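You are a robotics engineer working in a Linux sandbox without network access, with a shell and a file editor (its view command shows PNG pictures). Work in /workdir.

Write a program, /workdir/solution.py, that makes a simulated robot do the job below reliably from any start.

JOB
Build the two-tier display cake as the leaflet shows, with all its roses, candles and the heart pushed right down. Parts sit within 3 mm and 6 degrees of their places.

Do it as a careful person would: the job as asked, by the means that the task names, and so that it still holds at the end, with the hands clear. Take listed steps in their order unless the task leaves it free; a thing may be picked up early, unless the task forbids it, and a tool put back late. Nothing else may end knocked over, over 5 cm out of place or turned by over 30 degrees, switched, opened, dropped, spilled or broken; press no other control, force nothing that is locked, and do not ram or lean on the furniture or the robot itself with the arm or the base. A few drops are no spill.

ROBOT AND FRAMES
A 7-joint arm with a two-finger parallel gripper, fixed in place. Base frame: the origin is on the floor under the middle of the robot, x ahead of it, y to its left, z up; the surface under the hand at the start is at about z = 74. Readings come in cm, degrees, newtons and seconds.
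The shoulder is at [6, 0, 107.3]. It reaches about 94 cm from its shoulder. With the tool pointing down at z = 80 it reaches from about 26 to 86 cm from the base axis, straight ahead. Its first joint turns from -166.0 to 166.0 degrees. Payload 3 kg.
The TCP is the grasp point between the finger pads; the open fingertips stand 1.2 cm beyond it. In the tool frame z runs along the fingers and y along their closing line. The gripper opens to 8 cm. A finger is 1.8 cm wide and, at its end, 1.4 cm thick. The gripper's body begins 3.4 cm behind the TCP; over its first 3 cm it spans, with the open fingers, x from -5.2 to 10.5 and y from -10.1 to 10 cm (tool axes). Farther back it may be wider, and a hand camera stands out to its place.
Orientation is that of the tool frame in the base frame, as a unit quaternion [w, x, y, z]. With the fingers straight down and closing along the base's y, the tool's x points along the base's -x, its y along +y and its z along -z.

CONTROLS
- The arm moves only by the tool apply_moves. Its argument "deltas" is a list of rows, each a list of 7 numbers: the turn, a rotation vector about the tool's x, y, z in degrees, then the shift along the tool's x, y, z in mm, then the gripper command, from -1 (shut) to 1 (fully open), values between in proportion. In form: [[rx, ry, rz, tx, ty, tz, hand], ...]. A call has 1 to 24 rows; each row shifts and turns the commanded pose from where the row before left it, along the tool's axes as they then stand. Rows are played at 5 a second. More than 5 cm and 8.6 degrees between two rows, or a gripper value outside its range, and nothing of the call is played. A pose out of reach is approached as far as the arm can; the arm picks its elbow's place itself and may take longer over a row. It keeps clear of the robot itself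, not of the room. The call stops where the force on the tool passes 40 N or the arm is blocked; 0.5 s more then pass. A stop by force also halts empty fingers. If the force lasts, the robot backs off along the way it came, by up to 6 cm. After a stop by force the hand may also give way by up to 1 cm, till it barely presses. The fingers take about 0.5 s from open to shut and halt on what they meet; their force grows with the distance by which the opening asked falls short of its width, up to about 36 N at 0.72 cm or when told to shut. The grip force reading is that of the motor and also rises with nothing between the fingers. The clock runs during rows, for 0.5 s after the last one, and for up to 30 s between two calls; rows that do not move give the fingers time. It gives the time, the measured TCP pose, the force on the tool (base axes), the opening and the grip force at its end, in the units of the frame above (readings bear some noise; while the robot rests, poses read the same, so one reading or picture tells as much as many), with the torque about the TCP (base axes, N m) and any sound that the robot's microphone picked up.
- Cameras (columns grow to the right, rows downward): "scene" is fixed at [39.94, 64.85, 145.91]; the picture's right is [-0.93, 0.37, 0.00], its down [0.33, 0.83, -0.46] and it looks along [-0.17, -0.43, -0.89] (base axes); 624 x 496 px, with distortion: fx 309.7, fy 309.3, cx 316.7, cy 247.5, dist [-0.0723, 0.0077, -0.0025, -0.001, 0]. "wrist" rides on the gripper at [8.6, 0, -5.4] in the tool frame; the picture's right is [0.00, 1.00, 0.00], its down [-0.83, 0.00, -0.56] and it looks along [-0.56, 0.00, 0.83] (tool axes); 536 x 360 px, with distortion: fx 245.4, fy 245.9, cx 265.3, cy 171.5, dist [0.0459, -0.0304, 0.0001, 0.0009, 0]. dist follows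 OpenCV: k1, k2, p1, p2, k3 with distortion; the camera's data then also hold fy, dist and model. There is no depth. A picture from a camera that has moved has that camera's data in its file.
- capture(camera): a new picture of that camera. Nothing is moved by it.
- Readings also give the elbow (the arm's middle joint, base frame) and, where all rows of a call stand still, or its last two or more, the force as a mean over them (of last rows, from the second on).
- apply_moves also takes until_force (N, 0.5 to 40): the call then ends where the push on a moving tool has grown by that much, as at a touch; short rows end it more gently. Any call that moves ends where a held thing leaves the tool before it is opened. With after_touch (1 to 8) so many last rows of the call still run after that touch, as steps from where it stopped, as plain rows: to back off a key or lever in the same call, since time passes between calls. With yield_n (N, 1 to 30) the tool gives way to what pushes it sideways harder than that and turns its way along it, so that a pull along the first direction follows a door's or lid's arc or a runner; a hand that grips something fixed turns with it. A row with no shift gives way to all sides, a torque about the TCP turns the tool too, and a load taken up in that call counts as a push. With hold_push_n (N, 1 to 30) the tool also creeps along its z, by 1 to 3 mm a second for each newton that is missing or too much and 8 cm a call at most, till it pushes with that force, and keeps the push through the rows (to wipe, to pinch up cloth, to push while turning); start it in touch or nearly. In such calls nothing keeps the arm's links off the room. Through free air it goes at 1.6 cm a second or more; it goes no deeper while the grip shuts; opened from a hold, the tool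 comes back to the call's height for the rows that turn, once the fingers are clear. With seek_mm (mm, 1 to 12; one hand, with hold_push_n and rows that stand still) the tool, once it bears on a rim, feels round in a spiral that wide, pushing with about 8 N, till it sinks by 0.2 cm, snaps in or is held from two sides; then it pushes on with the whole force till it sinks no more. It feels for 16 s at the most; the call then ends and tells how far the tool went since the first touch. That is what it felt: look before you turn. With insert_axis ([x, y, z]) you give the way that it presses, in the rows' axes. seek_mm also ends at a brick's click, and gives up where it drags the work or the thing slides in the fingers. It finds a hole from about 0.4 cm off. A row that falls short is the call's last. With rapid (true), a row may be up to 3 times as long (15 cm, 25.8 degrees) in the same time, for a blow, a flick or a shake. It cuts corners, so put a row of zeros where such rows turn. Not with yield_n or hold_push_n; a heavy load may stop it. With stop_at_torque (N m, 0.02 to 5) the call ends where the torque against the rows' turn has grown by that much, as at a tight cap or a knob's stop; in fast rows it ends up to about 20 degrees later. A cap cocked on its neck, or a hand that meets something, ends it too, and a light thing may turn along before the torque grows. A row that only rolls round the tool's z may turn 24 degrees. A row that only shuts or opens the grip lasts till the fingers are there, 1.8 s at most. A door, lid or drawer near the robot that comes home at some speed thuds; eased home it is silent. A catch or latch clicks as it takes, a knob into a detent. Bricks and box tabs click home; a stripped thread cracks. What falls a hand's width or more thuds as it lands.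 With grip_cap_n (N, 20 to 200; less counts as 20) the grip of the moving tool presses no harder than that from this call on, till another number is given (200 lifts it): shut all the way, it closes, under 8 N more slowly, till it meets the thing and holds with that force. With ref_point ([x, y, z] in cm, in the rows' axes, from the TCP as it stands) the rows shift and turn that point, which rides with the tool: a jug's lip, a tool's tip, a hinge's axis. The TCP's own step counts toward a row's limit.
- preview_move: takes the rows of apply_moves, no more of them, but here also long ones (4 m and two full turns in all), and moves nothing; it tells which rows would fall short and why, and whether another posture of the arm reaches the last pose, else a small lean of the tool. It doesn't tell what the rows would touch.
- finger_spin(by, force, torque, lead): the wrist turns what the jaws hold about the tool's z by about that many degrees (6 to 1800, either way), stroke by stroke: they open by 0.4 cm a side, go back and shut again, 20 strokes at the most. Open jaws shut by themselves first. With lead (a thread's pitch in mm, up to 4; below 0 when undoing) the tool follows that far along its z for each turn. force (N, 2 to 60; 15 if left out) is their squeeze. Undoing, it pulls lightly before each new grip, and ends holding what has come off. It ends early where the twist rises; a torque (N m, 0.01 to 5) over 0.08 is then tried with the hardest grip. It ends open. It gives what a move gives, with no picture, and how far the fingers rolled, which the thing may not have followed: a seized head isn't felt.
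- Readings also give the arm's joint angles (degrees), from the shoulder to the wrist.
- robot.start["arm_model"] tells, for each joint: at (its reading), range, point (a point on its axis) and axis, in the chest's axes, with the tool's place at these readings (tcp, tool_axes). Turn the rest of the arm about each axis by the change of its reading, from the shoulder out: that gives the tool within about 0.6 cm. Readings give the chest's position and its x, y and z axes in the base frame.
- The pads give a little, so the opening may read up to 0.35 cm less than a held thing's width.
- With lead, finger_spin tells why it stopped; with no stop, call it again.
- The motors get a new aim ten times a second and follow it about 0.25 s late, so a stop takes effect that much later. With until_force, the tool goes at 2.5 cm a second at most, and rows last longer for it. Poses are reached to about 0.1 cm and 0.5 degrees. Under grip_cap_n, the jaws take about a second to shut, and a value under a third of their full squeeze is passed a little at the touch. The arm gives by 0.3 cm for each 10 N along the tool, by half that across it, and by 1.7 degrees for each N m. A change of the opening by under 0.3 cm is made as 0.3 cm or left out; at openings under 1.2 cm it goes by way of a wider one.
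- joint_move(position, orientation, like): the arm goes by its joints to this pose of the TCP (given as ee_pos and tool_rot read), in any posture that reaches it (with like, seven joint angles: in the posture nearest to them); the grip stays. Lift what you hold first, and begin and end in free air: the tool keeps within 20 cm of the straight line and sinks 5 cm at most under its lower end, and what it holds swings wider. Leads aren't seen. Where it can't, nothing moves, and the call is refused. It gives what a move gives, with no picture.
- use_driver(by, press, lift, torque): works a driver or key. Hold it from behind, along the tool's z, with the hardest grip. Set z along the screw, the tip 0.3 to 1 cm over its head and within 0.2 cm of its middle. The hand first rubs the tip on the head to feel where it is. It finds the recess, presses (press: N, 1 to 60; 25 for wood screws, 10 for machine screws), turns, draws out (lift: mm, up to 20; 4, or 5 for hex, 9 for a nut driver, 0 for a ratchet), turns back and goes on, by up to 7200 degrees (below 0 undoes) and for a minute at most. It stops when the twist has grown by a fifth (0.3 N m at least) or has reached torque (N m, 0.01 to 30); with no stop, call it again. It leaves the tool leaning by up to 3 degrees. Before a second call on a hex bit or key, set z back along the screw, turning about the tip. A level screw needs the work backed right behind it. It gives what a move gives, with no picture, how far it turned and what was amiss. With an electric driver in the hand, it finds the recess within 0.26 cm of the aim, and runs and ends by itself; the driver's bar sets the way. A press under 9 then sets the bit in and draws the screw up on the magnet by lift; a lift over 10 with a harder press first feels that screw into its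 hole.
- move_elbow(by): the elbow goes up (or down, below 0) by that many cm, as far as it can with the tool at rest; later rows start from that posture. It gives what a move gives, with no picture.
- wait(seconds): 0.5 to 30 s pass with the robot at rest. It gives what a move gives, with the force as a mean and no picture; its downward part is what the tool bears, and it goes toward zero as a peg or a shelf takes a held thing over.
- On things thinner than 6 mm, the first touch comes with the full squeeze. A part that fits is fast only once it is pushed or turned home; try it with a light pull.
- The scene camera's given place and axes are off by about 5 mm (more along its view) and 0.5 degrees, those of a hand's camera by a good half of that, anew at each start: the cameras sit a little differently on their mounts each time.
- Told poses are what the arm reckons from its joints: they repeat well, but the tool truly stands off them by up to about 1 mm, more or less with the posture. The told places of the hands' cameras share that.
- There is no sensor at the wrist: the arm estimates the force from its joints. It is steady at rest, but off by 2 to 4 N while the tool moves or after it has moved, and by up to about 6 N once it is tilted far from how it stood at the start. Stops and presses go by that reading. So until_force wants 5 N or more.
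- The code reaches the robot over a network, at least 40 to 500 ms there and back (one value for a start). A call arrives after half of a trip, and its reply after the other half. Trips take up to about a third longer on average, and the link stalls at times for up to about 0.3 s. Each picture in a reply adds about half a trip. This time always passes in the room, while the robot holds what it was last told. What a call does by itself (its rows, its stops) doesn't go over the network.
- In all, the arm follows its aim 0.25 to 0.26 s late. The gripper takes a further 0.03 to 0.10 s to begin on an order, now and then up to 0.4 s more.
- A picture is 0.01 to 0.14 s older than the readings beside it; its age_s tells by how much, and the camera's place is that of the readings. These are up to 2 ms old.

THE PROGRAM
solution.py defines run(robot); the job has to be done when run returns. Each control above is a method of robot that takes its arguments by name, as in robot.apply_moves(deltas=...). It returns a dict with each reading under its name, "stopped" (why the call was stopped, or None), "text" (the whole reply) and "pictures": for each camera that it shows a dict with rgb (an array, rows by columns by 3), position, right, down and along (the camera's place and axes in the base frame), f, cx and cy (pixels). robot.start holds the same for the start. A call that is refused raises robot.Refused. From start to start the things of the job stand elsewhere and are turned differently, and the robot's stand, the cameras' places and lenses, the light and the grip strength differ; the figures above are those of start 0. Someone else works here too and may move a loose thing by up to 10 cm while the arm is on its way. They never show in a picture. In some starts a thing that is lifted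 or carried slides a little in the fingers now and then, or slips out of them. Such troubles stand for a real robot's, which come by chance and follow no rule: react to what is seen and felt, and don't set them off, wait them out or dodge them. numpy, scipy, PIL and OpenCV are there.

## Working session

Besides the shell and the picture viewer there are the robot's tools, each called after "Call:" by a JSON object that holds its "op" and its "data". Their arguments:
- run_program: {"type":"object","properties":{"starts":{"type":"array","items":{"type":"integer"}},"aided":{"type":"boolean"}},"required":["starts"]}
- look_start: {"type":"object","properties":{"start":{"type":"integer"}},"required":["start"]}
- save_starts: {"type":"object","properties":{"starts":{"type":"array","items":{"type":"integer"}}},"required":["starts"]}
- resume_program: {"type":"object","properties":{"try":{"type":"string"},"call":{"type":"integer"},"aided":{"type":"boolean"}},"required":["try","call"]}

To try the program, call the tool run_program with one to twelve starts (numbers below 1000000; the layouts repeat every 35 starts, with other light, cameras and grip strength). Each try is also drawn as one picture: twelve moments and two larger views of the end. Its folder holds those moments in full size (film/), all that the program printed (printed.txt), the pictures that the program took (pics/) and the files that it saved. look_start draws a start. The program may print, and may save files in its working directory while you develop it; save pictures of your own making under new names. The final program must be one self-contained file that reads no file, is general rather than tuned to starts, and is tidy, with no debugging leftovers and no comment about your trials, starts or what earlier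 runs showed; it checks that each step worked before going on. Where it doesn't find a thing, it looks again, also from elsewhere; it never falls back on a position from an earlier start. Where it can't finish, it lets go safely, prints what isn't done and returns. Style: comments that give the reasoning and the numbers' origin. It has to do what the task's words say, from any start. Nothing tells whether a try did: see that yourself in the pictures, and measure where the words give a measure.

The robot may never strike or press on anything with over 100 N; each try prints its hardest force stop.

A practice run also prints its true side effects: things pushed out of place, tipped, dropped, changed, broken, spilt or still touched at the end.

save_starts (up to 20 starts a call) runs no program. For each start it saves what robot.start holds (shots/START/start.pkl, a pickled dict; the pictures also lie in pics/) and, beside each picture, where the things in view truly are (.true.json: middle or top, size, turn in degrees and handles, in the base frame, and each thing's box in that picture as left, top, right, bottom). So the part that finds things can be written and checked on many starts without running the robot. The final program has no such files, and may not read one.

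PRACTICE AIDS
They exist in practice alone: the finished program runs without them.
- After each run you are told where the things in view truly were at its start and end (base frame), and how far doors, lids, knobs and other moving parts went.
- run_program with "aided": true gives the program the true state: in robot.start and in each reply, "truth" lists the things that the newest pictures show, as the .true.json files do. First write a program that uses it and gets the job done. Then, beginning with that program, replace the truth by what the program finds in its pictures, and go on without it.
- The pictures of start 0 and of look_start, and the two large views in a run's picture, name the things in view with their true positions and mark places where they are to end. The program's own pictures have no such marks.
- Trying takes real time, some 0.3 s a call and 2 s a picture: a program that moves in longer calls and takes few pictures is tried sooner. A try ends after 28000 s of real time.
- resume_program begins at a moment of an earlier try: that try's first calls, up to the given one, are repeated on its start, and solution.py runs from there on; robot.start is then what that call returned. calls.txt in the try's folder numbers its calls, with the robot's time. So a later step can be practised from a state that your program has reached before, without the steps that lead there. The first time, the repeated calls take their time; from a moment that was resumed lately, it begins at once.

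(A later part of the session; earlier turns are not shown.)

```bash
cd /workdir && sed -n 268,540p dev/p7.py
```

```text
        if kind == "tier":
            # Its ring leaves it 1.7 mm of play, of which 1 mm makes up for a plate off centre.
            floor = scene.mounted("plate")[0].point(UP * PLATE_FLOOR)
            return Thing(kind, floor + at_most(0.1, level(cake.p - floor)), cake.R)
        base = cake if kind in ("rose", "pillar") else scene.mounted("tier")[0]
        holes = {"rose": ROSE_HOLES, "pillar": PILLAR_HOLES, "heart": TIER_HOLES[:1],
                 "candle": TIER_HOLES[1:]}[kind] + UP * HOLES[base.kind][0]
        free = [hole for hole in holes if all(np.linalg.norm(level(base.point(hole) - part.p)) > 1
                                              for part in scene.mounted(kind))]
        mouth = base.point(max(free, key=lambda hole: hole @ base.R.T @ cake.R @ [0.3, 1, 0]))
        return Thing(kind, mouth - UP * HANDLING[kind].depth, cake.R)

    def pull(self, seat):
        """How far a spike, on its way into the light tier, is to draw that toward its ideal place.

        The play of the plate on its pegs and of the tier in its ring adds up to over 3 mm.
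        """
        if seat.kind not in ("heart", "candle") or self.borrowed(seat.kind):
            return np.zeros(3)
        ways = [level(ideal - seat.p) for ideal in self.scene.cake.point(TIER_HOLES)]
        return at_most(0.25, min(ways, key=np.linalg.norm))

    def placing(self, held):
        """The best station from which a part, held in this way, is put in its place."""
        kind, scene = held.kind, self.scene
        seat, handling = self.seat(kind), HANDLING[kind]
        if not seat:
            return None
        poses = [(0, *pose_for(Thing(kind, seat.p, seat.R @ turn(UP, spin)), held))
                 for spin in range(0, 360, handling.spin)]
        if kind == "heart":
            # The hand leaves it backward, and must have the reach for that.
            poses = [pose for pose in poses if best_posture(pose[1] - 9 * pose[2][:, 2], pose[2]) is not None]
        work = [scene.cake] + scene.mounted("plate") + scene.mounted("tier") + scene.lying_about("block")
        return self.pilot.choose(poses, handling.opening, work, handling.depth + 3.5)

    def picking(self, part, grips, opening):
        """The best of some grips on a loose part."""
        work = [part] + [thing for thing in self.scene.things() if thing.kind not in SPIKED
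                         and thing is not part and gap(part.corners, thing.solids) < 0.2]
        return self.pilot.choose(grips, opening, work, 5.0)

    def plan(self, part):
        """The best grip by which a part can be both taken and put in place: (cost, station)."""
        opening = HANDLING[part.kind].opening
        if part.kind in SPIKED:
            styles = [(0.3 * rank, spiked_grips(part, height, lean, side), opening)
                      for rank, (height, lean) in enumerate(SPIKED[part.kind]) for side in (1, -1)]
        elif part.kind == "plate":
            styles = [(0, [grip], opening) for grip in rim_grips(part)] + [(0, ring_grips(part), 2.0)]
        else:
            styles = [(0, [grip], opening) for grip in tier_grips(part)]
        picks = [(prior, self.picking(part, *style)) for prior, *style in styles]
        best = (np.inf, None)
        for cost, pick in sorted(((prior + pick.cost, pick) for prior, pick in picks if pick),
                                 key=lambda option: option[0]):
            place = cost < best[0] and self.placing(part.seen_from(pick.p, pick.R))
            if place and cost + place.cost < best[0]:
                best = (cost + place.cost, pick)
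        return best

    def plan_move(self, part, limit=np.inf):
        """The best of any grips on a part that has to be laid somewhere else first."""
        best = (limit, None)
        for opening, grips in odd_grips(part) if part.kind in SPIKED else ():
            pick = self.picking(part, [grip for grip in grips if grip[0] < best[0]], opening)
            if pick and pick.cost < best[0]:
                best = (pick.cost, pick)
        return best

    # ---- taking -------------------------------------------------------------------------

    def approach(self, station):
        self.station = station
        self.pilot.travel(station.p + UP * station.rise, station.R, station.posture)

    def holding(self):
        return self.arm.width > HANDLING[self.scene.held.kind].widths[0]

    def fetch(self, kind):
        """Takes a part of a kind; one that lies awkwardly is laid down anew instead."""
        if not self.scene.lying_about(kind):
            self.eyes.seek(kind)
        parts = self.scene.lying_about(kind)
        costs = [min(self.plan(part)[0], 50) for part in parts]
        if min(costs) > AWKWARD:
            costs = [min(cost, AWKWARD + self.plan_move(part)[0]) for cost, part in zip(costs, parts)]
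        log("fetch", kind, np.array(costs))  #DBG
        part = self.eyes.inspect(parts[int(np.argmin(costs))])
        if kind not in SPIKED:
            self.eyes.locate_stack()
        cost, pick = self.plan(part)
        if cost > AWKWARD:
            other_cost, other = self.plan_move(part)
            if min(cost - AWKWARD, other_cost) > HEMMED_IN \
                    and (self.rake(part) or self.make_room(part)):
                return
            if AWKWARD + other_cost < cost:
                log("  re-lay %.1f %.1f" % (cost, other_cost))  #DBG
                self.pick(part, other, np.inf)
                return self.set_down()
        if not pick:
            raise Setback("the hand can't get at the %s" % kind)
        self.pick(part, pick, HANDLING[kind].widths[1])

    def pick(self, part, station, widest):
        arm, scene, kind = self.arm, self.scene, part.kind
        held = part.seen_from(station.p, station.R)
        log("  pick cost %.1f lean %.0f tilt %.0f camz %.2f" % (station.cost, angle_between(held.axis, -UP), angle_between(station.R[:, 2], -UP), station.R[2, 0]))  #DBG
        arm.set_opening(station.opening)
        self.approach(station)
        # A last look, from the posture of the grasp: someone may have moved something.
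        view = self.eyes.look()
        seen = self.eyes.confirm(part, [view], by_holes=kind == "tier")
        self.eyes.check_neighbours(seen, view)
        if np.linalg.norm(seen.middle - part.middle) > 0.8:
            raise Setback("the %s has moved" % kind)
        part = seen
        p, R = pose_for(part, held)
        arm.must(arm.glide(p + UP, R, pace=0.5, until_force=10))
        arm.settle(p + UP, R)
        if kind == "tier":
            # Aimed 0.3 too deep, the fingertip bears on the hole's mouth with about 8 N.
            arm.glide(p - 0.3 * UP, R, pace=0.15)
            arm.opening = 4.0
            arm.play([[0] * 6] * 6, grip_cap_n=HANDLING[kind].squeeze)
        else:
            if arm.feel(p - arm.p, pace=0.15):
                if arm.p[2] > p[2] + 0.4:
                    raise Setback("the fingers met something above the %s" % kind)
                arm.shift(0.2 * UP, pace=0.2)
            arm.squeeze(HANDLING[kind].squeeze)
        held = part.seen_from(arm.p, arm.R)
        scene.held = centred(held) if kind in SPIKED else held
        log("  grip w %.2f" % arm.width, arm.p - p, arm.force)  #DBG
        if not self.holding() or arm.width > widest:
            scene.held = None
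            arm.set_opening(station.opening)
            raise Setback("the fingers missed the %s" % kind)
        scene.loose.remove(part)
        self.station, self.failures = None, 0
        arm.must(arm.shift(0.7 * UP, pace=0.1 if kind == "tier" else 0.25))
        arm.must(arm.shift((station.rise - 0.7) * UP, pace=1.0))
        if not self.holding():
            raise Setback("the %s slipped out" % kind)
        if kind not in SPIKED:
            self.check_grip(self.eyes.look())

    def check_grip(self, view, sunk=None):
        """Sees how the part sits in the fingers: the tier sags, and any part may slide or turn.

        `sunk` tells how much lower than was thought its tip has been felt to be.
        """
        arm, scene = self.arm, self.scene
        part = scene.held.moved(arm.p, arm.R)
        pad = arm.p + arm.R @ PAD
        if part.kind == "tier":
            fit = Fit(part, [view], np.array([0.2, 0.1, 0.2, 3, 3, 3]), (), WIDE, arm.R, pad,
                      hole_marks(part, view))
            moved = fit.support > 0.5
            log("  in hand %.2f/%d" % (fit.support, fit.count), fit.thing.middle - part.middle, "ang %.1f" % angle_of(fit.thing.R @ part.R.T), "w %.2f" % arm.width, "| was", err(part), "fit", err(fit.thing))  #DBG
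        elif sunk is not None:
            # With the tip's height known, one picture tells the rest well.
            fit = max((Fit(part.moved(0, turn(arm.R[:, 1], by), pad).moved(-sunk * UP), [view],
                           np.array([0.5, 0.5, 0.08, 4, 4, 4]), (), WIDE, pivot=part.p - sunk * UP)
                       for by in (0, 6, -6, 12, -12)), key=lambda fit: fit.support)
            moved = fit.support > 0.7
            log("  felt %.2f: %.2f" % (sunk, fit.support), "tip", arm.R.T @ (fit.thing.p - part.p), "| was", err(part, arm.R), "fit", err(fit.thing, arm.R))  #DBG
        else:
            kept = Fit(part, [view], np.array([0.04, 0.04, 0.04, 0.5, 0.5, 0.5]), (), (2, 2), arm.R, pad)
            fit = kept if kept.support > 0.8 else slipped(part, view, arm.R, pad)
            # One picture tells depth less well than the grasp did: trust it only for a real slip.
            pixels = np.abs(view.project(fit.thing.corners) - view.project(part.corners)).max()
            moved = fit.support > max(0.8, kept.support + 0.2) and pixels > 4
            log("  in hand kept %.2f wide %.2f px %.1f" % (kept.support, fit.support, pixels), "SLIP" * bool(moved), "tip", arm.R.T @ (fit.thing.p - part.p), "ang %.1f" % angle_between(fit.thing.axis, part.axis), "| was", err(part, arm.R), "fit", err(fit.thing, arm.R))  #DBG
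        if moved:
            scene.held = fit.thing.seen_from(arm.p, arm.R)

    # ---- parts that the hand can't get at -----------------------------------------------

    def borrow(self, candles, part):
        """Takes the handiest of some candles for the sake of a part; tells whether it did."""
        height, handling = SPIKED["candle"][0][0], HANDLING["candle"]
        picks = [(self.picking(candle, spiked_grips(candle, height, 0, 1), handling.opening), candle)
                 for candle in filter(upright, candles)]
        picks = [pick for pick in picks if pick[0]]
        if not picks or len(self.hemmed_in) >= 8 or not self.borrowed("candle"):
            return False
        station, candle = min(picks, key=lambda pick: pick[0].cost)
        self.hemmed_in.append(part.middle)
        self.pick(self.eyes.inspect(candle), station, handling.widths[1])
        return True

    def make_room(self, part):
        """Takes the candle that most bars the way to a part, to put it back farther off."""
        scene, costs = self.scene, {}
        for candle in scene.lying_about("candle"):
            distance = np.linalg.norm(level(candle.p - part.middle))
            if distance < 12:
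                scene.loose.remove(candle)
                costs[candle] = min(self.plan(part)[0], 50) + distance / 10
                scene.loose.append(candle)
        log("  make room", np.array(list(costs.values())))  #DBG
        return any(self.borrow([candle], part) for candle in sorted(costs, key=costs.get))

    def rake(self, part):
        """Pushes a part out of a corner with a candle's spike, 6 cm below the fingers.

        The hand is too wide for the gap behind the cake, and its fingers too short for the far
        end of the table. Tells whether it took a candle, which is then still in the hand.
        """
        arm, scene = self.arm, self.scene
        if part.kind not in SPIKED or part.corners[:, 2].min() > TABLE + 0.4:
            return False
        # First in thought, with a candle held as it will be.
        scene.held = Thing("candle", PAD + UP * SPIKED["candle"][0][0], frame(-UP))
        helps = self.plan_push(part)
        scene.held = None
        if not helps or not self.borrow(scene.lying_about("candle"), part):
            return False
        for _ in range(8):
            push = self.plan_push(part)
            if not push:
                break
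            station, stroke, outcome = push
            self.approach(station)
            view = self.eyes.look(past_load=True)
            if not self.holding():
                raise Setback("the candle slipped out")
            self.check_grip(self.eyes.look())
            part = self.eyes.confirm(part, [view])
            # Down to 0.3 cm over the table, however far the candle may have slid in the fingers.
            down = (scene.held.moved(arm.p, arm.R).p[2] - TABLE - 0.3) * UP
            arm.must(not arm.feel(-down, force=8, pace=0.3))
            scene.loose.remove(part)
            self.astray, self.station = outcome, None
            arm.feel(stroke, force=8, pace=0.3)
            arm.shift(-0.4 * unit(stroke), pace=0.3)
            arm.shift(station.rise * UP, pace=1.0)
            self.astray = None
            part = self.eyes.find_again(outcome)
            log("  raked %.1f cm" % np.linalg.norm(stroke), part and (part.middle - outcome.middle, round(wrap(azimuth(part.axis) - azimuth(outcome.axis))), scene.cake.R.T @ (part.middle - scene.cake.p)))  #DBG
            if not part or self.plan_move(part, HEMMED_IN - 1)[1]:
                break
        return True

    def plan_push(self, part):
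        """The first of a short row of pushes after which a part is easily gripped, or None."""
        scene = self.scene
        solids, tried, queue = scene.solids([part]), set(), [(0, 0, 0, part, None)]
        scene.loose.remove(part)
        try:
            while queue and len(tried) < 900:
                _, _, count, state, first = heapq.heappop(queue)
                if first and self.plan_move(state, HEMMED_IN - 2)[1]:
                    log("  push plan", count, len(tried), scene.cake.R.T @ (state.middle - scene.cake.p))  #DBG
                    return first
                for start, stroke, outcome in pushes(state, solids):
                    cell = (*np.round(outcome.middle[:2] / 1.2), round(azimuth(outcome.axis) / 15))
                    station = cell not in tried and (first or self.raking(part, start, stroke))
                    if station:
                        tried.add(cell)
                        # Promising are places far from tall things, and well within reach.
                        promise = (gap(outcome.middle[None] + 4 * UP, solids, 10)
                                   - overreach(outcome.middle) / 2)
                        heapq.heappush(queue, (2 * count - promise, len(tried), count + 1, outcome,
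                                               first or (station, stroke, outcome)))
        finally:
            scene.loose.append(part)
        return None

    def raking(self, part, start, stroke):
        """The best station from which the held candle's tip makes a stroke."""
```

```bash
cd /workdir && cat dev/p6.py
```

```text
# --------------------------------------------------------------------------------------
# Finding out what stands where
# --------------------------------------------------------------------------------------

# What is sought on the table, and how many. Big things come first: they hide the small.
KIT = {"tier": 1, "plate": 1, "block": 1, "bar": 1, "riser": 1,
       "pillar": 4, "heart": 1, "rose": 4, "candle": 4}
LEAFLET_ORDER = ("rose", "pillar", "plate", "tier", "heart", "candle")
HOLDERS = ("block", "bar", "riser")


def convincing(fit, enough=0.87):
    """Two thirds of the outline on edges and the right colours; nearly all, for white on white."""
    return fit.support + 1.25 * np.clip(fit.contrast, 0, 0.2) > enough


def upright(thing):
    return thing.kind in ("rose", "candle") and thing.axis[2] > 0.95


def overlap(thing, others):
    """Whether a thing would take up the same space as another."""
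    def within(a, b):
        return gap(np.array([body.mean(0) for body in a.bodies]), b.solids) < -0.1

    return any(within(thing, other) or within(other, thing) for other in others)


def hole_marks(thing, view, turns=range(-16, 17, 2)):
    """The holes that a view shows (own frame) and their pixels: only they show a round thing's turn."""
    view, (height, holes, bores) = view.in_frame_of(thing), HOLES[thing.kind]
    holes, pixels = sight_holes(view, UP * height, 0.0, holes, bores, 0.8, turns)[:2]
    return (spot_points(view, holes + UP * height), pixels) if len(holes) else None


def find_leaflet(views, cake):
    """The leaflet leans back, by about 27 degrees, behind the cake and square to its holes."""
    covered = [view.shadow(cake.bodies, 2) for view in views]
    sheet = Sheet(cake.p, 48, 0.5, cake.R)
    maps, seen = blend(sheet, views, covered, ["white"])
    best = (0.15, None)
    for away in AXES:
        along, across = sheet.x * away[0] + sheet.y * away[1], sheet.x * away[1] - sheet.y * away[0]
        strip = seen & (np.abs(across) < 18)
        for foot in np.arange(14, 42, 0.5):
            before, behind = (maps["white"][strip & (np.abs(along - foot - by) < 1.6)]
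                              for by in (-1.7, 1.7))
            if min(len(before), len(behind)) > 60 and behind.mean() - before.mean() > best[0]:
                R = cake.R @ frame(UP, np.cross(away, UP)) @ turn([1, 0, 0], -27)
                best = (behind.mean() - before.mean(), Thing("leaflet", cake.point(away * foot), R))
    if best[1] is None:
        return None
    return Fit(best[1], views, np.array([4, 0.7, 0.05, 1.5, 0.2, 5]), cake.solids,
               (12, 8, 4, 2, 2), frame(UP, best[1].R[:, 0]), best[1].p).thing


def wall(cake, side, distance):
    away = side * cake.R[:, 0]
    return Box(cake.p + away * (distance + 50), frame(UP, away), (100, 500, 500))


def find_walls(views, cake):
    """Side walls: a long straight line at which the dark table gives way to something light."""
    walls, feet = [], np.arange(24, 86)
    for side in (1, -1):
        points = cake.point([[(side * foot, y, 0) for y in range(-35, 36)] for foot in feet])
        steps = False
        for view in views:
            pixels = view.project(points)
            light = np.where(view.shows(pixels), view.read(view.rgb.mean(2), pixels), np.nan)
            steps = steps | (np.minimum(light[4:-3], light[7:]) > 1.25 * light[:-7])
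        # 28 cm of it at least: no round or loose thing has so long an edge.
        foot = np.argmax(steps.sum(1))
        if steps[foot].sum() >= 28:
            walls.append(wall(cake, side, feet[foot]))
    return walls


class Eyes:
    """Takes the pictures and keeps the scene up to date with them."""

    def __init__(self, arm, pilot, scene):
        self.arm, self.pilot, self.scene = arm, pilot, scene
        self.mount, self.gains = np.zeros(6), np.ones(3)
        self.vanished = []  # parts as they were last known
        self.doubted = []  # places at which a neighbour was missed: one new survey settles each
        self.side_walls = []

    def look(self, past_load=False):
        arm = self.arm
        picture = arm.robot.capture(camera="wrist")["pictures"]["wrist"]
        view = View(picture, self.mount, self.gains)
        view.hide_fingers(arm.p, arm.R, arm.width)
        if past_load and self.scene.held:
            view.hidden |= view.shadow(self.scene.held.moved(arm.p, arm.R).bodies, 5)
        keep(self, picture, view)  #DBG
        return view

    def look_at(self, target, distance, slants=(0, 15, 30), avoid=(), wide=None):
        for extra in (0, 4, 9, 16):
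            pose = self.pilot.viewpoint(target, distance + extra, slants, avoid, wide)
            if pose:
                self.pilot.travel(*pose)
                return self.look(past_load=True)
        raise Setback("no place to look at %s from" % np.round(target))

    def overview(self, places, distance=44):
        """Views from above places that are given across and beyond the cake."""
        views, cake = [], self.scene.cake
        for across, beyond in places:
            try:
                views.append(self.look_at(cake.point([across, beyond, 0]), distance, wide=cake.R[:, 0]))
            except Setback:
                # Some of these places may be out of reach; a stop, though, is for the job.
                self.arm.must(not self.arm.stopped)
        if not views:
            raise Setback("the hand can't get high over the table")
        return views

    def set_cake(self, centre, yaw):
        """The cake's frame has its y along the row of holes that leads away from the robot."""
        toward = self.scene.fixtures[0].R[:, 1] if self.scene.fixtures else centre - SHOULDER
        yaw = azimuth(toward) - 90 + wrap(yaw - azimuth(toward), 90)
        self.scene.stack = [Thing("cake", at_height(centre, TABLE), turn(UP, yaw))]

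    def fixed_view(self):
        return View(self.arm.robot.capture(camera="scene")["pictures"]["scene"])

    def find_cake(self, views):
        """Takes the cake from the best of some views, in which six of its eight holes must show."""
        spot, score = max(map(spot_cake, views), key=lambda found: found[1])
        ahead = azimuth(spot[0] if score > 3.5 else self.arm.p)
        for side in (0, 35, -35, 70, -70):
            if score > 5.5:
                break
            # The room is not known yet: the hand stays near the base, and its camera looks out.
            out = heading(ahead + side)
            p, R = at_height(SHOULDER + 33 * out, TABLE + 40), frame(-UP, -out)
            if best_posture(p, R) is not None:
                self.pilot.travel(p, R, best_posture(p, R))
                spot, score = max(map(spot_cake, (self.look(), self.fixed_view())),
                                  key=lambda found: found[1])
        if score <= 5.5:
            raise Setback("the cake is not seen")
        self.set_cake(*spot)

    def get_bearings(self):
        """Finds the cake, the leaflet and the walls, and calibrates the hand camera."""
        arm, scene = self.arm, self.scene
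        fixed = self.fixed_view()
        scene.walls = [Can(fixed.place - 2 * UP, fixed.place + 10 * UP, 6)]
        self.find_cake([fixed, self.look()])
        # Until the walls have been seen, the arm keeps to the width that the kit is spread over.
        scene.walls += [wall(scene.cake, side, 54) for side in (1, -1)]
        views = self.overview([(0, -4)])
        self.find_cake(views)
        leaflet = find_leaflet(views, scene.cake)
        scene.fixtures = [leaflet] if leaflet else []
        view = self.look_at(scene.cake.point(UP * CAKE_HEIGHT), 22)
        self.find_cake([view])
        # The cake's bare middle is the grey card: in plain light it reads (200, 188, 166).
        top = scene.cake.point(UP * CAKE_HEIGHT)
        cream = np.median(Sheet(top, 2.5, 0.25).draw(view, view.rgb)[0], (0, 1)) / self.gains
        gains = np.array([200, 188, 166]) / cream
        self.gains = gains / gains.mean() * np.clip(gains.mean(), 0.85, 1.25)
        # Four views, the hand rolled a quarter turn between them, tell mount from place.
        p, R = top + 9 * UP, frame(-UP, SHOULDER - top)
        R = R @ turn(UP, 100 - best_posture(p, R)[6])
        self.pilot.travel(p, R, best_posture(p, R))
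        views = [self.look()]
        for _ in range(3):
            arm.must(arm.glide(p, arm.R @ turn(UP, -90), turn_pace=20))
            views.append(self.look())
        self.mount, centre, yaw, miss = calibrate(views, top, scene.cake.yaw)
        log("cal", self.mount[:3], centre, yaw, miss, "gains", gains, "leaflet", leaflet and (scene.cake.R.T @ (leaflet.p - scene.cake.p), angle_between(leaflet.axis, UP)))  #DBG
        if miss > 0.8:
            self.mount = np.zeros(6)
            raise Setback("the views of the cake don't agree")
        self.set_cake(centre, yaw)

    # ---- the loose things ---------------------------------------------------------------

    def missing(self, kind):
        scene = self.scene
        have = scene.mounted(kind) + scene.lying_about(kind)
        return KIT[kind] - len(have) - bool(scene.held and scene.held.kind == kind)

    def adopt(self, fits):
        """Adds the best of some fits to the scene, as far as such things are missing."""
        log(" ", fits and fits[0].thing.kind, " ".join("%.2f/%.2f" % (f.support, f.contrast) for f in fits))  #DBG
        for fit in sorted(filter(convincing, fits), key=lambda fit: -fit.merit):
            thing = fit.thing
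            if self.missing(thing.kind) > 0 and not overlap(thing, self.scene.things()) \
                    and thing.corners[:, 2].min() > TABLE - 0.5:
                self.scene.loose.append(thing)

    def find(self, kind, views, known):
        """Adds the things of a kind that the views show where they were, or on the table."""
        scene = self.scene
        self.adopt([Fit(thing, views, ON_SURFACE, scene.solids()) for thing in known
                    if thing.kind == kind and self.missing(kind) > 0])
        if self.missing(kind) > 0:
            # The robot's own white base is in the pictures, too.
            guesses = [guess for guess in search(kind, views, scene.things(), scene.cake.p, 64)
                       if np.linalg.norm(guess.p[:2]) > 24]
            self.adopt([Fit(guess, views, ON_SURFACE, scene.solids(), WIDE if kind in HOLDERS else NEAR)
                        for guess in guesses[:3 * self.missing(kind) + 3]])

    def find_standing(self, views):
        """Adds the roses and candles that stand in the block's holes."""
        scene = self.scene
        for block in scene.lying_about("block"):
            fits = [max((Fit(Thing(kind, site), views, STANDING, scene.solids())
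                         for kind in ("rose", "candle")), key=lambda fit: fit.merit)
                    for site in block.point(BLOCK_SITES)]
            log("  sites", " ".join("%s%.2f/%.2f" % (f.thing.kind[0], f.support, f.contrast) for f in fits))  #DBG
            for fit in sorted(filter(convincing, fits), key=lambda fit: -fit.merit):
                if self.missing(fit.thing.kind) > 0:
                    scene.loose.append(fit.thing)

    def survey(self):
        """Looks over the whole table, and again from nearer places while a part is missing."""
        scene, views, known = self.scene, [], self.scene.loose
        for places, distance in (([(0, -4), (-28, -4), (26, -6)], 44),
                                 ([(14, 13), (-14, 13), (-36, 6), (-18, -22), (18, -22)], 34)):
            views += self.overview(places, distance)
            self.track_cake(views)
            scene.loose = []
            for kind in KIT:
                self.find(kind, views, known)
                if kind == "block":
                    self.find_standing(views)
                if kind == "riser" and self.missing(kind):
                    # It is hidden under the plate.
                    scene.loose += [Thing(kind, at_height(plate.p, TABLE))
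                                    for plate in scene.lying_about("plate") if plate.p[2] > TABLE + 1]
            self.side_walls = self.side_walls or find_walls(views, scene.cake)
            scene.walls[1:] = self.side_walls or scene.walls[1:]
            log("walls", [(scene.cake.R.T @ (w.centre - 50 * w.axes[:, 0] - scene.cake.p))[:2] for w in scene.walls[1:]])  #DBG
            log("survey missing", {k: self.missing(k) for k in KIT if self.missing(k)}, [(t.kind, *np.round(scene.cake.R.T @ (t.middle - scene.cake.p)).astype(int).tolist()) for t in scene.loose])  #DBG
            if not any(self.missing(kind) for kind in LEAFLET_ORDER):
                break
        self.vanished += [thing for thing in known if not overlap(thing, scene.loose)]

    def hunt(self, kind, place, guesses=()):
        """Looks from three sides for a part near a place: it may lie on or against something."""
        scene, views = self.scene, []
        tops = sorted(thing.point(UP * HOLES[thing.kind][0])[2] if thing.kind in HOLES else TABLE + 3
                      for thing in scene.things() if thing.kind in ("block", "bar", *HOLES)
                      and np.linalg.norm(level(thing.middle - place)) < 12)
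        target = at_height(place, (max(tops, default=TABLE) + TABLE) / 2)
        for slants in ((0, 15, 30), (30, 40, 20), (30, 40, 20)):
            views.append(self.look_at(target, 27, slants, [view.place for view in views]))
        guesses = list(guesses)
        for surface in [TABLE, TABLE + 1.5] + tops:
            guesses += search(kind, views, scene.things(), place, 16, surface, 0.12)[:2]
        if kind == "rose":
            # Its round head tells little of how it lies.
            guesses += [Thing(kind, guess.point(UP * 3.3) - 3.3 * R[:, 2], R) for guess in guesses[::2]
                        for R in [np.eye(3)] + [frame(heading(a) + 0.5 * UP) for a in range(0, 360, 45)]]
        else:
            guesses += [guess.moved(0, turn(np.cross(UP, heading(guess.yaw + 90)), by), guess.middle)
                        for guess in guesses for by in (-30, 30)]
        fits = [Fit(guess, views, ANY_POSE, scene.solids(), (14, 10) + WIDE) for guess in guesses]
        self.adopt(sorted(fits, key=lambda fit: -fit.merit)[:5])
        log("hunt", kind, place, "missing", self.missing(kind), [(t.middle, err(t)) for t in scene.lying_about(kind)[-1:]])  #DBG

    def find_again(self, part):
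        """Finds a part that fell or was laid down: it may have rolled."""
        self.vanished.append(part)
        self.hunt(part.kind, part.middle, [part])
        if self.missing(part.kind):
            self.survey()
        return min(self.scene.lying_about(part.kind), default=None,
                   key=lambda thing: np.linalg.norm(thing.middle - part.middle))

    def seek(self, kind):
        """The last resort: close looks where such a part was, on the cake, and all round it."""
        scene = self.scene
        places = [thing.middle for thing in self.vanished[::-1] if thing.kind == kind][:3]
        places += [thing.p for thing in scene.lying_about("block") + [scene.cake]]
        places += [scene.cake.p + 24 * heading(a) for a in range(0, 360, 45)]
        for place in places:
            try:
                self.hunt(kind, place)
            except Setback:
                self.arm.must(not self.arm.stopped)
            if scene.lying_about(kind):
                return
        raise Setback("no %s is to be seen" % kind)

    def refit(self, thing, views, slack, but=None):
        return Fit(thing, views, slack, self.scene.solids((thing, but)), WIDE,
                   marks=hole_marks(thing, views[0]) if thing.kind == "tier" and thing in self.scene.stack else None)

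    def confirm(self, thing, views, by_holes=True):
        """A loose part as near views show it, unless hidden; a setback if it isn't there."""
        spin = 0.4 if abs(thing.axis[2]) < 0.95 or thing.kind == "block" else 0.001
        slack = STANDING if upright(thing) else ON_SURFACE * [0.4, 0.4, 1, 1, 1, spin]
        fit = self.refit(thing, views, slack)
        log("  confirm", thing.kind, "%.2f/%.2f/%d" % (fit.support, fit.contrast, fit.count), fit.thing.middle - thing.middle, err(fit.thing))  #DBG
        if fit.count < 12:
            return thing
        if not convincing(fit):
            raise Setback("the %s is not where it was" % thing.kind)
        seen = self.by_holes(fit.thing, views[-1]) if by_holes else fit.thing
        return self.scene.replace(thing, seen)

    def by_holes(self, thing, view):
        """The plate's and the tier's turn show only in their holes, which also place them best."""
        if thing.kind not in HOLES:
            return thing
        view, (height, holes, bores) = view.in_frame_of(thing), HOLES[thing.kind]
        holes, pixels, _, yaw = sight_holes(view, UP * height, 0.0, holes, bores, 0.6, range(-45, 45, 2))
        if len(holes) < (2 if thing.kind == "plate" else 4):
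            raise Setback("the %s's holes are not seen" % thing.kind)
        # The plate's rim is a better mark of its middle than its two to four holes.
        anchor = 200 if thing.kind == "plate" else 0
        fit = least_squares(lambda x: [*hole_misses(view, holes, pixels, at_height(x, height), x[2]),
                                       *anchor * x[:2]], [0, 0, yaw])
        log("    holes", len(holes), fit.x, "rms %.2f" % np.sqrt(np.mean(fit.fun ** 2)))  #DBG
        return Thing(thing.kind, thing.point(level(fit.x)), thing.R @ turn(UP, fit.x[2]))

    def inspect(self, part):
        """A loose part as a close look shows it."""
        scene = self.scene
        top = at_height(part.middle, part.corners[:, 2].max())
        view = self.look_at(top, 19, (25, 35, 15) if part.kind == "candle" else (0, 15, 30))
        if part.kind == "pillar":
            # End for end, a pillar looks much the same from afar: its collars change places.
            turned = part.moved(0, turn(UP, 180), part.point(UP * 4.96))
            fits = [self.refit(guess, [view], ON_SURFACE * 0.4, but=part) for guess in (part, turned)]
            part = scene.replace(part, max(fits, key=lambda fit: fit.merit).thing)
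            log("  ends", ["%.2f" % f.merit for f in fits])  #DBG
        part = self.confirm(part, [view])
        self.check_neighbours(part, view)
        return part

    def check_neighbours(self, part, view):
        """Measures the things within the hand's sweep anew; a setback if one has been moved."""
        for other in self.scene.loose:
            # The riser hides under the plate, and what stands in the block goes with that.
            if other is part or other.kind == "riser" or upright(other) \
                    or dist(other.middle, part.middle) > 22:
                continue
            fit = self.refit(other, [view], ON_SURFACE * [0.2, 0.2, 1, 1, 1, 0.2])
            if fit.count < 40 or any(dist(other.middle, place) < 1 for place in self.doubted):
                continue
            if not convincing(fit, 0.6) or dist(fit.thing.middle, other.middle) > 1.5:
                log("  neighbour", other.kind, "%.2f/%.2f/%d" % (fit.support, fit.contrast, fit.count), err(other))  #DBG
                self.doubted.append(other.middle)
                raise Setback("the %s has been moved" % other.kind)
            if convincing(fit):
                self.scene.replace(other, fit.thing)

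    # ---- the cake and what stands on it -------------------------------------------------

    def track_cake(self, views):
        """Follows the cake, by its outline, if someone has moved it. Tells whether so."""
        scene = self.scene
        others = [thing for thing in scene.things() if thing not in scene.stack]
        screens = [solid for thing in scene.things((scene.cake,)) for solid in thing.solids]
        slack = ON_SURFACE * [1, 1, 1, 1, 1, 0.01]
        fit = Fit(scene.cake, views, slack, screens)
        log("  cake %.2f/%.2f/%d" % (fit.support, fit.contrast, fit.count), fit.thing.p - scene.cake.p)  #DBG
        if fit.support < 0.6:
            guesses = search("cake", views, others, scene.cake.p, 14)[:3]
            fit = max([fit] + [Fit(guess, views, slack) for guess in guesses], key=lambda f: f.merit)
        moved = fit.support > 0.45 and np.linalg.norm(fit.thing.p - scene.cake.p) > 0.7
        if moved:
            scene.move_stack(fit.thing.p - scene.cake.p)
        return moved

    def landmarks(self, view, turns):
        """Pairs of where marks on the top of the stack were thought to be and are seen."""
        scene = self.scene
        for plate in scene.mounted("plate"):
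            if not scene.mounted("tier"):
                fit = Fit(plate, [view], np.array([0.5, 0.5, 0.02, 0.2, 0.2, 0.1]))
                log("  plate %.2f/%.2f/%d" % (fit.support, fit.contrast, fit.count))  #DBG
                return [(plate.p, fit.thing.p)] * (fit.support > 0.6)
        base = (scene.mounted("tier") or [scene.cake])[0]
        height, holes, bores = HOLES[base.kind]
        top, pairs = base.point(UP * height), []
        parts = [thing for thing in scene.stack if abs(thing.p[2] + 2.5 - top[2]) < 1]
        free = np.array([all(np.linalg.norm(level(part.p - mouth)) > 1 for part in parts)
                         for mouth in base.point(holes)])
        if free.any():
            found, pixels = sight_holes(view, top, base.yaw, holes[free], bores[free], 0.8, turns)[:2]
            for hole, pixel in zip(found, pixels):
                mouth = base.point(hole + UP * height)
                depth = spot_points(view, mouth[None])[0, 2]
                pairs.append((mouth, view.on_level(pixel, depth)[0]))
        if len(pairs) < 2 + (base is scene.cake):
            # Most holes are filled by now: the roses serve instead, or the candles and the rim.
            for thing in scene.mounted("rose") if base is scene.cake else [base] + scene.mounted("candle"):
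                fit = Fit(thing, [view], STANDING * [1, 1, 1, 0.1, 0.1, 1], scene.solids([thing]))
                pairs += [(thing.p, fit.thing.p)] * (fit.support > 0.6)
        return pairs

    def locate_stack(self):
        """Measures, from straight above, where the top of the stack is now."""
        scene, used, turns, carried = self.scene, [], range(-4, 5, 2), False
        for _ in range(4):
            base = (scene.mounted("tier") or scene.mounted("plate") or [scene.cake])[0]
            # From 14 cm the plate's rim stands out beyond the cake's, against the dark table.
            distance = {"cake": 22, "plate": 14, "tier": 17}[base.kind]
            view = self.look_at(base.point(UP * HOLES[base.kind][0]), distance, avoid=used)
            if base.kind != "plate" and self.track_cake([view]):
                self.turn_stack(view)
                carried = True
                continue
            pairs = self.landmarks(view, turns)
            if pairs:
                thought, seen = (np.array(side)[:, :2] for side in zip(*pairs))
                a, b = thought - thought.mean(0), seen - seen.mean(0)
                # The 3 cm squared keep the turn as it was where there is but one mark.
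                by = np.arctan2((a[:, 0] * b[:, 1] - a[:, 1] * b[:, 0]).sum(), (a * b).sum() + 3)
                log("  stack", len(pairs), seen.mean(0) - thought.mean(0), "turn %.2f" % np.degrees(by), "res %.2f" % np.abs(b - a @ about_z(by)[:2, :2].T).max())  #DBG
                if np.abs(b - a @ about_z(by)[:2, :2].T).max() < 0.25:
                    # A small shift is the top's own, within its play; the cake is far heavier.
                    shift = seen.mean(0) - thought.mean(0)
                    whole = carried or np.linalg.norm(shift) > 0.4
                    scene.move_stack(shift, np.degrees(by), at_height(thought.mean(0), 0),
                                     0 if whole else scene.stack.index(base))
                    return
            used.append(view.place)
            carried |= self.track_cake(self.overview([(0, -4)]))
        raise Setback("the cake's holes are not found")

    def turn_stack(self, view):
        """After the cake was moved: the turn that puts its roses on red, else its holes on dark."""
        scene = self.scene
        base = (scene.mounted("tier") or [scene.cake])[0]
        if base is scene.cake and scene.mounted("rose"):
            heads = np.vstack([rose.bodies[0] for rose in scene.mounted("rose")]) - base.p
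            by = max(range(-44, 45), key=lambda by: view.read(
                view.classes["red"], view.project(base.p + heads @ turn(UP, by).T)).sum())
        else:
            height, holes, bores = HOLES[base.kind]
            by = lock_holes(view, view.rgb.mean(2), base.point(UP * height), base.yaw, holes, bores,
                            1.0, range(-44, 45, 2))[1] - base.yaw
        scene.move_stack(np.zeros(3), by, base.p)
```

```bash
cd /workdir && cat dev/p5.py; cat dev/dbg.py; cat dev/build.sh
```

```text
# --------------------------------------------------------------------------------------
# Getting about without touching anything
# --------------------------------------------------------------------------------------

class Scene:
    """What is known of the table. `stack` is the cake with all that has been put on it."""

    def __init__(self):
        self.walls, self.fixtures, self.stack, self.loose = [], [], [], []
        self.held = None  # in the tool's frame

    @property
    def cake(self):
        return self.stack[0]

    def things(self, but=()):
        return [thing for thing in self.fixtures + self.stack + self.loose if thing not in but]

    def solids(self, but=()):
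        return self.walls + [solid for thing in self.things(but) for solid in thing.solids]

    def mounted(self, kind):
        return [thing for thing in self.stack if thing.kind == kind]

    def lying_about(self, kind):
        return [thing for thing in self.loose if thing.kind == kind]

    def replace(self, old, new):
        for group in (self.stack, self.loose):
            group[:] = [new if thing is old else thing for thing in group]
        return new

    def move_stack(self, shift, degrees=0.0, about=np.zeros(3), first=0):
        """Moves the stack, from its thing number `first` upward."""
        self.stack[first:] = [thing.moved(level(shift), turn(UP, degrees), about)
                              for thing in self.stack[first:]]


class Pilot:
    """Plans and makes free moves among the things of the scene."""

    def __init__(self, arm, scene):
        self.arm, self.scene = arm, scene
        self.shunned = []  # stations at which something went wrong

    def room(self, p, R, opening, work=(), laden=True):
        """The hand's clearance from everything, and that of its fingers from their work.

        The things in `work`, and the table, are known well: the fingers may go close to them.
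        """
        fingers, body = finger_points(opening), HAND_BODY @ R.T + p
        if laden and self.scene.held:
            fingers = np.vstack([fingers, self.scene.held.corners])
        fingers = fingers @ R.T + p
        near = [solid for thing in work for solid in thing.solids]
        clear = min(gap(np.vstack([fingers, body]), self.scene.solids(work)), gap(body, near),
                    body[:, 2].min() - TABLE)
        # The solids of a loose plate or tier are too plain to show where the fingers go in.
        near = [solid for thing in work for solid in thing.solids
                if thing.kind not in ("plate", "tier") or thing in self.scene.stack]
        return clear, min(fingers[:, 2].min() - TABLE, gap(fingers, near, 99))

    def in_the_open(self, p, R, margin=2.5):
        """Clear of what is known, and 7 cm up: above a low thing that was moved or not seen."""
        clear, height = self.room(p, R, self.arm.width)
        return clear >= margin and height >= 7

    def slide(self, posture, poses):
        """The postures along a straight move, or None where the arm can't follow it."""
        track, solids = [], self.scene.solids()
        for p, R in poses:
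            posture = follow(posture, p, R)
            if posture is None or arm_gap(posture, solids) < 0.5:
                return None
            track.append(posture)
        return track

    def exits(self, p, R, posture):
        """Places in the open that a straight move joins to a pose, as (length, posture)."""
        inward = unit(level(SHOULDER - p))
        first = min(self.room(p, R, self.arm.width))
        if self.in_the_open(p, R):
            yield 0.0, posture
        aside = np.cross(UP, inward)
        for way in (UP, -R[:, 2], unit(UP + 0.6 * inward), unit(0.4 * UP + inward),
                    unit(UP - 0.6 * inward), unit(UP + 2 * aside), unit(UP - 2 * aside)):
            q = posture
            for length in (1.5, 3, 5, 7.5, 10, 13, 16, 20, 24, 29, 34):
                there = p + way * length
                track = self.slide(q, [(there, R)])
                if not track or min(self.room(there, R, self.arm.width)) < min(first - 0.05, 1):
                    break
                q = track[0]
                if self.in_the_open(there, R):
                    yield length + (0 if way is UP else 2), q

    def swing_is_free(self, start, end):
        solids = self.scene.solids()
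        count = int(np.abs(end - start).max() / 3) + 2
        for t in sorted(np.linspace(0, 1, count), key=lambda t: abs(t - 0.5)):
            q = start + (end - start) * t
            # The real path may differ a little from the planned one, most in its middle.
            margin = 2.4 + 0.5 * min(1, 6 * min(t, 1 - t))
            if not self.in_the_open(*forward(q), margin) or arm_gap(q, solids) < 1.5:
                return False
        return True

    def line_is_free(self, p, R, posture):
        arm = self.arm
        vector = turn_vector(arm.R.T @ R)
        count = int(max(np.linalg.norm(p - arm.p) / 1.5, angle_of(arm.R.T @ R) / 6)) + 1
        poses = [(arm.p + (p - arm.p) * t, arm.R @ turn_by(vector * t))
                 for t in np.linspace(0, 1, count + 1)]
        rooms = [min(self.room(*pose, arm.width)) for pose in poses]
        if min(rooms) < min(rooms[0] - 0.05, rooms[-1] - 0.05, 2.0):
            return False
        if np.linalg.norm(level(p - arm.p)) > 12 and not self.in_the_open(*poses[count // 2]):
            return False
        track = self.slide(arm.q, poses)
        return (track is not None and np.abs(track[-1] - posture).max() < 30
                and max(strain(q) for q in track) < max(strain(arm.q), strain(posture)) + 2)

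    def route(self, p, R, posture):
        """The postures between which to swing, on the way from here to a pose."""
        arm = self.arm
        outs, ins = list(self.exits(arm.p, arm.R, arm.q)), list(self.exits(p, R, posture))
        pairs = sorted((a + b, i, j) for i, (a, _) in enumerate(outs)
                       for j, (b, _) in enumerate(ins))
        for _, i, j in pairs[:150:2] + pairs[150::9]:
            if self.swing_is_free(outs[i][1], ins[j][1]):
                return [outs[i][1], ins[j][1]]
        # Else by way of a folded posture, high and near the base.
        for _, out in outs[::-3]:
            for _, into in ins[::-3]:
                folded = np.array([(out[0] + into[0]) / 2, -15, 0, 115, 0, 90,
                                   (out[6] + into[6]) / 2])
                if self.swing_is_free(out, folded) and self.swing_is_free(folded, into):
                    return [out, folded, into]
        raise Setback("there is no free way to %s" % np.round(p))

    def swing(self, goal, depth=0):
        """joint_move, in halves where it would stray far or is refused."""
        start = self.arm.q
        ends = forward(start)[0], forward(goal)[0]
        middle = forward((start + goal) / 2)[0]
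        if np.linalg.norm(middle - np.mean(ends, 0)) < 9 or depth > 2:
            try:
                return self.arm.must(self.arm.swing_to(goal))
            except self.arm.robot.Refused:
                if depth > 2:
                    raise Setback("the arm can't swing there")
        self.swing((start + goal) / 2, depth + 1)
        self.swing(goal, depth + 1)

    def travel(self, p, R, posture):
        """Takes the hand to a pose by a free way."""
        arm = self.arm
        if angle_of(arm.R.T @ R) > 60 or not self.line_is_free(p, R, posture):
            way = self.route(p, R, posture)
            out = forward(way[0])[0]
            if np.linalg.norm(out - arm.p) > 0.5:
                arm.must(arm.glide(out))
            for goal in way[1:]:
                self.swing(goal)
        if np.linalg.norm(p - arm.p) > 0.3 or angle_of(arm.R.T @ R) > 1.5:
            arm.must(arm.glide(p, R))

    def viewpoint(self, target, distance, slants, avoid, wide):
        """An easy pose from which the camera sees `target` in the middle of its picture.

        `avoid` lists camera places that were used already: a new view should differ.
        `wide` is a direction that the picture's long side should follow, or None.
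        """
        choices, solids = [], self.scene.solids()
        for slant in slants:
            for side in range(0, 360, 45) if slant else [0]:
                out = UP * np.cos(np.radians(slant)) + heading(side) * np.sin(np.radians(slant))
                eye = target + out * distance
                if any(angle_between(out, used - target) < 20 for used in avoid):
                    continue
                hidden = 6 * (gap(np.linspace(target + 5.5 * out, eye, 20), solids) < 0.5)
                for roll in range(0, 360, 20):
                    # Aimed 7 degrees off, since the fingers fill the picture's lower edge.
                    R = frame(-out, heading(roll)) @ turn([1, 0, 0], -7) @ CAMERA_AXES.T
                    p = eye - R @ CAMERA_PLACE
                    q = best_posture(p, R)
                    if q is not None:
                        cost = (strain(q) + np.abs(q - self.arm.q).max() / 60 + hidden
                                + abs(slant - slants[0]) / 6)
                        if wide is not None:
                            cost += 8 * (1 - abs(R[:, 1] @ wide))
                        choices.append((cost, p, R, q))
        for _, p, R, q in sorted(choices, key=lambda c: c[0]):
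            if min(self.room(p, R, self.arm.width)) > 2.5 and arm_gap(q, solids) > 2:
                return p, R, q
        return None

    def choose(self, candidates, opening, work, rise, stroke=None):
        """The best of some working poses, each given as (cost, p, R), or None.

        The hand must be able to come straight down to it from `rise` above, keeping 3 mm from
        all things but the fingers' own work, which they need only miss. With a `stroke`, what
        it holds counts as a finger, and it must also be able to go that way and up again.
        """
        best, tall = None, [solid for solid in self.scene.solids() if solid.size > 3.4]
        for prior, p, R in sorted(candidates, key=lambda c: c[0]):
            if best and prior >= best.cost:
                break
            # A rough test first, for speed: a few points of the hand against the big things.
            if gap(HAND_BODY[::11] @ R.T + p, tall, 0.3) < 0.3:
                continue
            prior += 3 * sum(np.linalg.norm(p - other.p) < 1.5 and angle_of(R.T @ other.R) < 15
                             for other in self.shunned)
            q = best_posture(p, R)
            if q is None or (best and prior + strain(q) / 2 >= best.cost):
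                continue
            poses = [(p + UP * h, R) for h in np.linspace(0, rise, int(rise / 1.5) + 2)]
            onward = [] if stroke is None else ([(p + stroke * t, R) for t in (0.25, 0.5, 0.75)]
                                                + [(above + stroke, R) for above, _ in poses])
            least = 3.0
            for number, pose in enumerate(poses + onward):
                clear, close = self.room(*pose, opening, work, laden=bool(onward))
                least = min(least, clear if close > 0.08 or number >= len(poses) else 0)
                if least < 0.3:
                    break
            track = least >= 0.3 and self.slide(q, onward) is not None and self.slide(q, poses)
            if track:
                cost = prior + max(strain(q), strain(track[-1])) / 2 + 3 * max(0, 1.2 - least) ** 2
                if (not best or cost < best.cost) and any(self.exits(*poses[-1], track[-1])):
                    best = Station(cost, p, R, opening, rise, track[-1])
        return best


# A working pose, the fingers' opening, and the posture of the arm `rise` cm above the pose.
Station = namedtuple("Station", "cost p R opening rise posture")

import pickle, time
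np.set_printoptions(precision=2, suppress=True, linewidth=220)
NM = {'pillar': 'cake pillar', 'heart': 'heart topper', 'rose': 'sugar rose', 'tier': 'top tier', 'plate': 'separator plate', 'candle': 'cake candle', 'cake': 'display cake'}
D = dict(truth=[], n=0, calls=0, job=None, clock=0)
def log(*a):
    with open("log.txt", "a") as f: _print("%3d/%3d" % (D["n"] - 1, D["calls"]), *[x for x in a if not (isinstance(x, str) and x == "")], file=f)
def err(t, R=np.eye(3)):
    c = [u for u in D["truth"] if u["name"] == NM.get(t.kind)]
    if not c: return "-"
    m = t.point(UP * {"rose": 2.1, "pillar": 4.15, "candle": 4.35, "heart": 4.75, "tier": 2.75, "plate": 0.6}.get(t.kind, 0))
    u = min(c, key=lambda u: np.linalg.norm(u["centre"] - m)); s = "e%s t%.0f/%d" % (R.T @ (m - u["centre"]), angle_between(t.axis, UP), u["tilt"])
    if t.kind in ("plate", "tier"): s += " y%.1f" % wrap(t.yaw - u["yaw"], 90)
    elif u["tilt"] > 45: s += " y%.1f" % wrap(azimuth(-t.axis) - 90 - u["yaw"])
    elif t.kind == "heart": s += " y%.1f" % wrap(t.yaw - u["yaw"], 180)
    return s
def keep(eyes, picture, view):
    a, s = eyes.arm, eyes.scene; pack = lambda g: [(t.kind, t.p, t.R) for t in g]
    with open("views.pkl", "ab") as f:
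        pickle.dump(dict(pic=dict(picture), p=a.p, R=a.R, q=a.q, w=a.width, mount=eyes.mount, gains=eyes.gains, truth=D["truth"], call=D["calls"], walls=[w.__dict__ for w in s.walls],
                         fixtures=pack(s.fixtures), stack=pack(s.stack), loose=pack(s.loose), held=pack([s.held] if s.held else [])), f)
    D["n"] += 1
class Spy:
    def __init__(s, robot): s.r = robot
    def __getattr__(s, name):
        f = getattr(s.r, name)
        if name in ("start", "Refused"): return f
        def g(**k):
            D["calls"] += 1; r = f(**k)
            if name == "capture": D["truth"] = r.get("truth", [])
            t = [l for l in r.get("text", "").split("\n") if "sound" in l or "heard" in l or "thud" in l]
            if t or (r.get("stopped") and "until_force" not in k): log("    !", name, r.get("stopped"), t)
            return r
        return g
def debug(job, robot): job.arm.robot = Spy(robot); D["job"] = job
_print = print
def print(*a):
    t = " ".join(map(str, a))
    if t.startswith("Trying"): D.setdefault("sb", []).append(t[14:54]); return
    from collections import Counter
    _print(t, *["| %dx %s" % (n, k) for k, n in Counter(D.pop("sb", [])).items()])
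def verdict(robot):
    T = {}
    for cam in ("scene", "wrist"):
        for u in robot.capture(camera=cam).get("truth", []): T[u["name"], tuple(np.round(u["centre"], 1))] = u
    T = list(T.values()); c = [u for u in T if u["name"] == "display cake"]
    if not c: return
    C, yaw, out = np.array(c[0]["centre"]), c[0]["yaw"], {}
    H = np.vstack([ROSE_HOLES, PILLAR_HOLES]) @ turn(UP, yaw).T; P = [np.array(u["centre"]) - C for u in T if u["name"] in (NM["rose"], NM["pillar"])]
    pr = [(h, level(p)) for p in P for h in H if np.linalg.norm(level(p) - h) < 0.4] + [(np.zeros(3), np.zeros(3))]
    if len(pr) > 3:
        x = least_squares(lambda x: np.ravel([turn(UP, x[2]) @ h + level(x) - p for h, p in pr]), [0, 0, 0.]).x; C = C + level(x); yaw += x[2]
    R = turn(UP, yaw); c[0] = dict(c[0], yaw=yaw)
    seats = dict(rose=ROSE_HOLES + UP * 81.9, pillar=PILLAR_HOLES + UP * 83.9, plate=[UP * 87.8], tier=[UP * 90.35], heart=[UP * 95.5], candle=TIER_HOLES[1:] + UP * 95.0)
    for k, S in seats.items():
        us = [u for u in T if u["name"] == NM[k]]; e = [min(np.linalg.norm(R.T @ (u["centre"] - level(C)) - s) for s in S) for u in us]
        if us: out[k] = "%s%d %.2f t%d" % (k[:2], len(us), max(e), max(u["tilt"] for u in us)) + (" y%.0f" % wrap(us[0]["yaw"] - c[0]["yaw"], 180 if k == "heart" else 90) if k in ("plate", "tier", "heart") else "")
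    _print("VERDICT", " | ".join(out.values()))
_run = run
def run(robot):
    try: _run(robot); verdict(robot)
    except Exception:
        import traceback; t = traceback.format_exc(); log(t); _print("CRASH", [l.strip()[:110] for l in t.split("\n") if "line" in l][-2:], t.split("\n")[-2][:150])
cd /workdir/dev
if [ "$1" = final ]; then cat p1.py p2.py p3.py p4.py p5.py p6.py p7.py | grep -v '#DBG' > ../solution.py
else cat p1.py p2.py p3.py p4.py p5.py p6.py p7.py dbg.py $1 > ../solution.py; fi
python3 -m py_compile ../solution.py && wc -l ../solution.py
```

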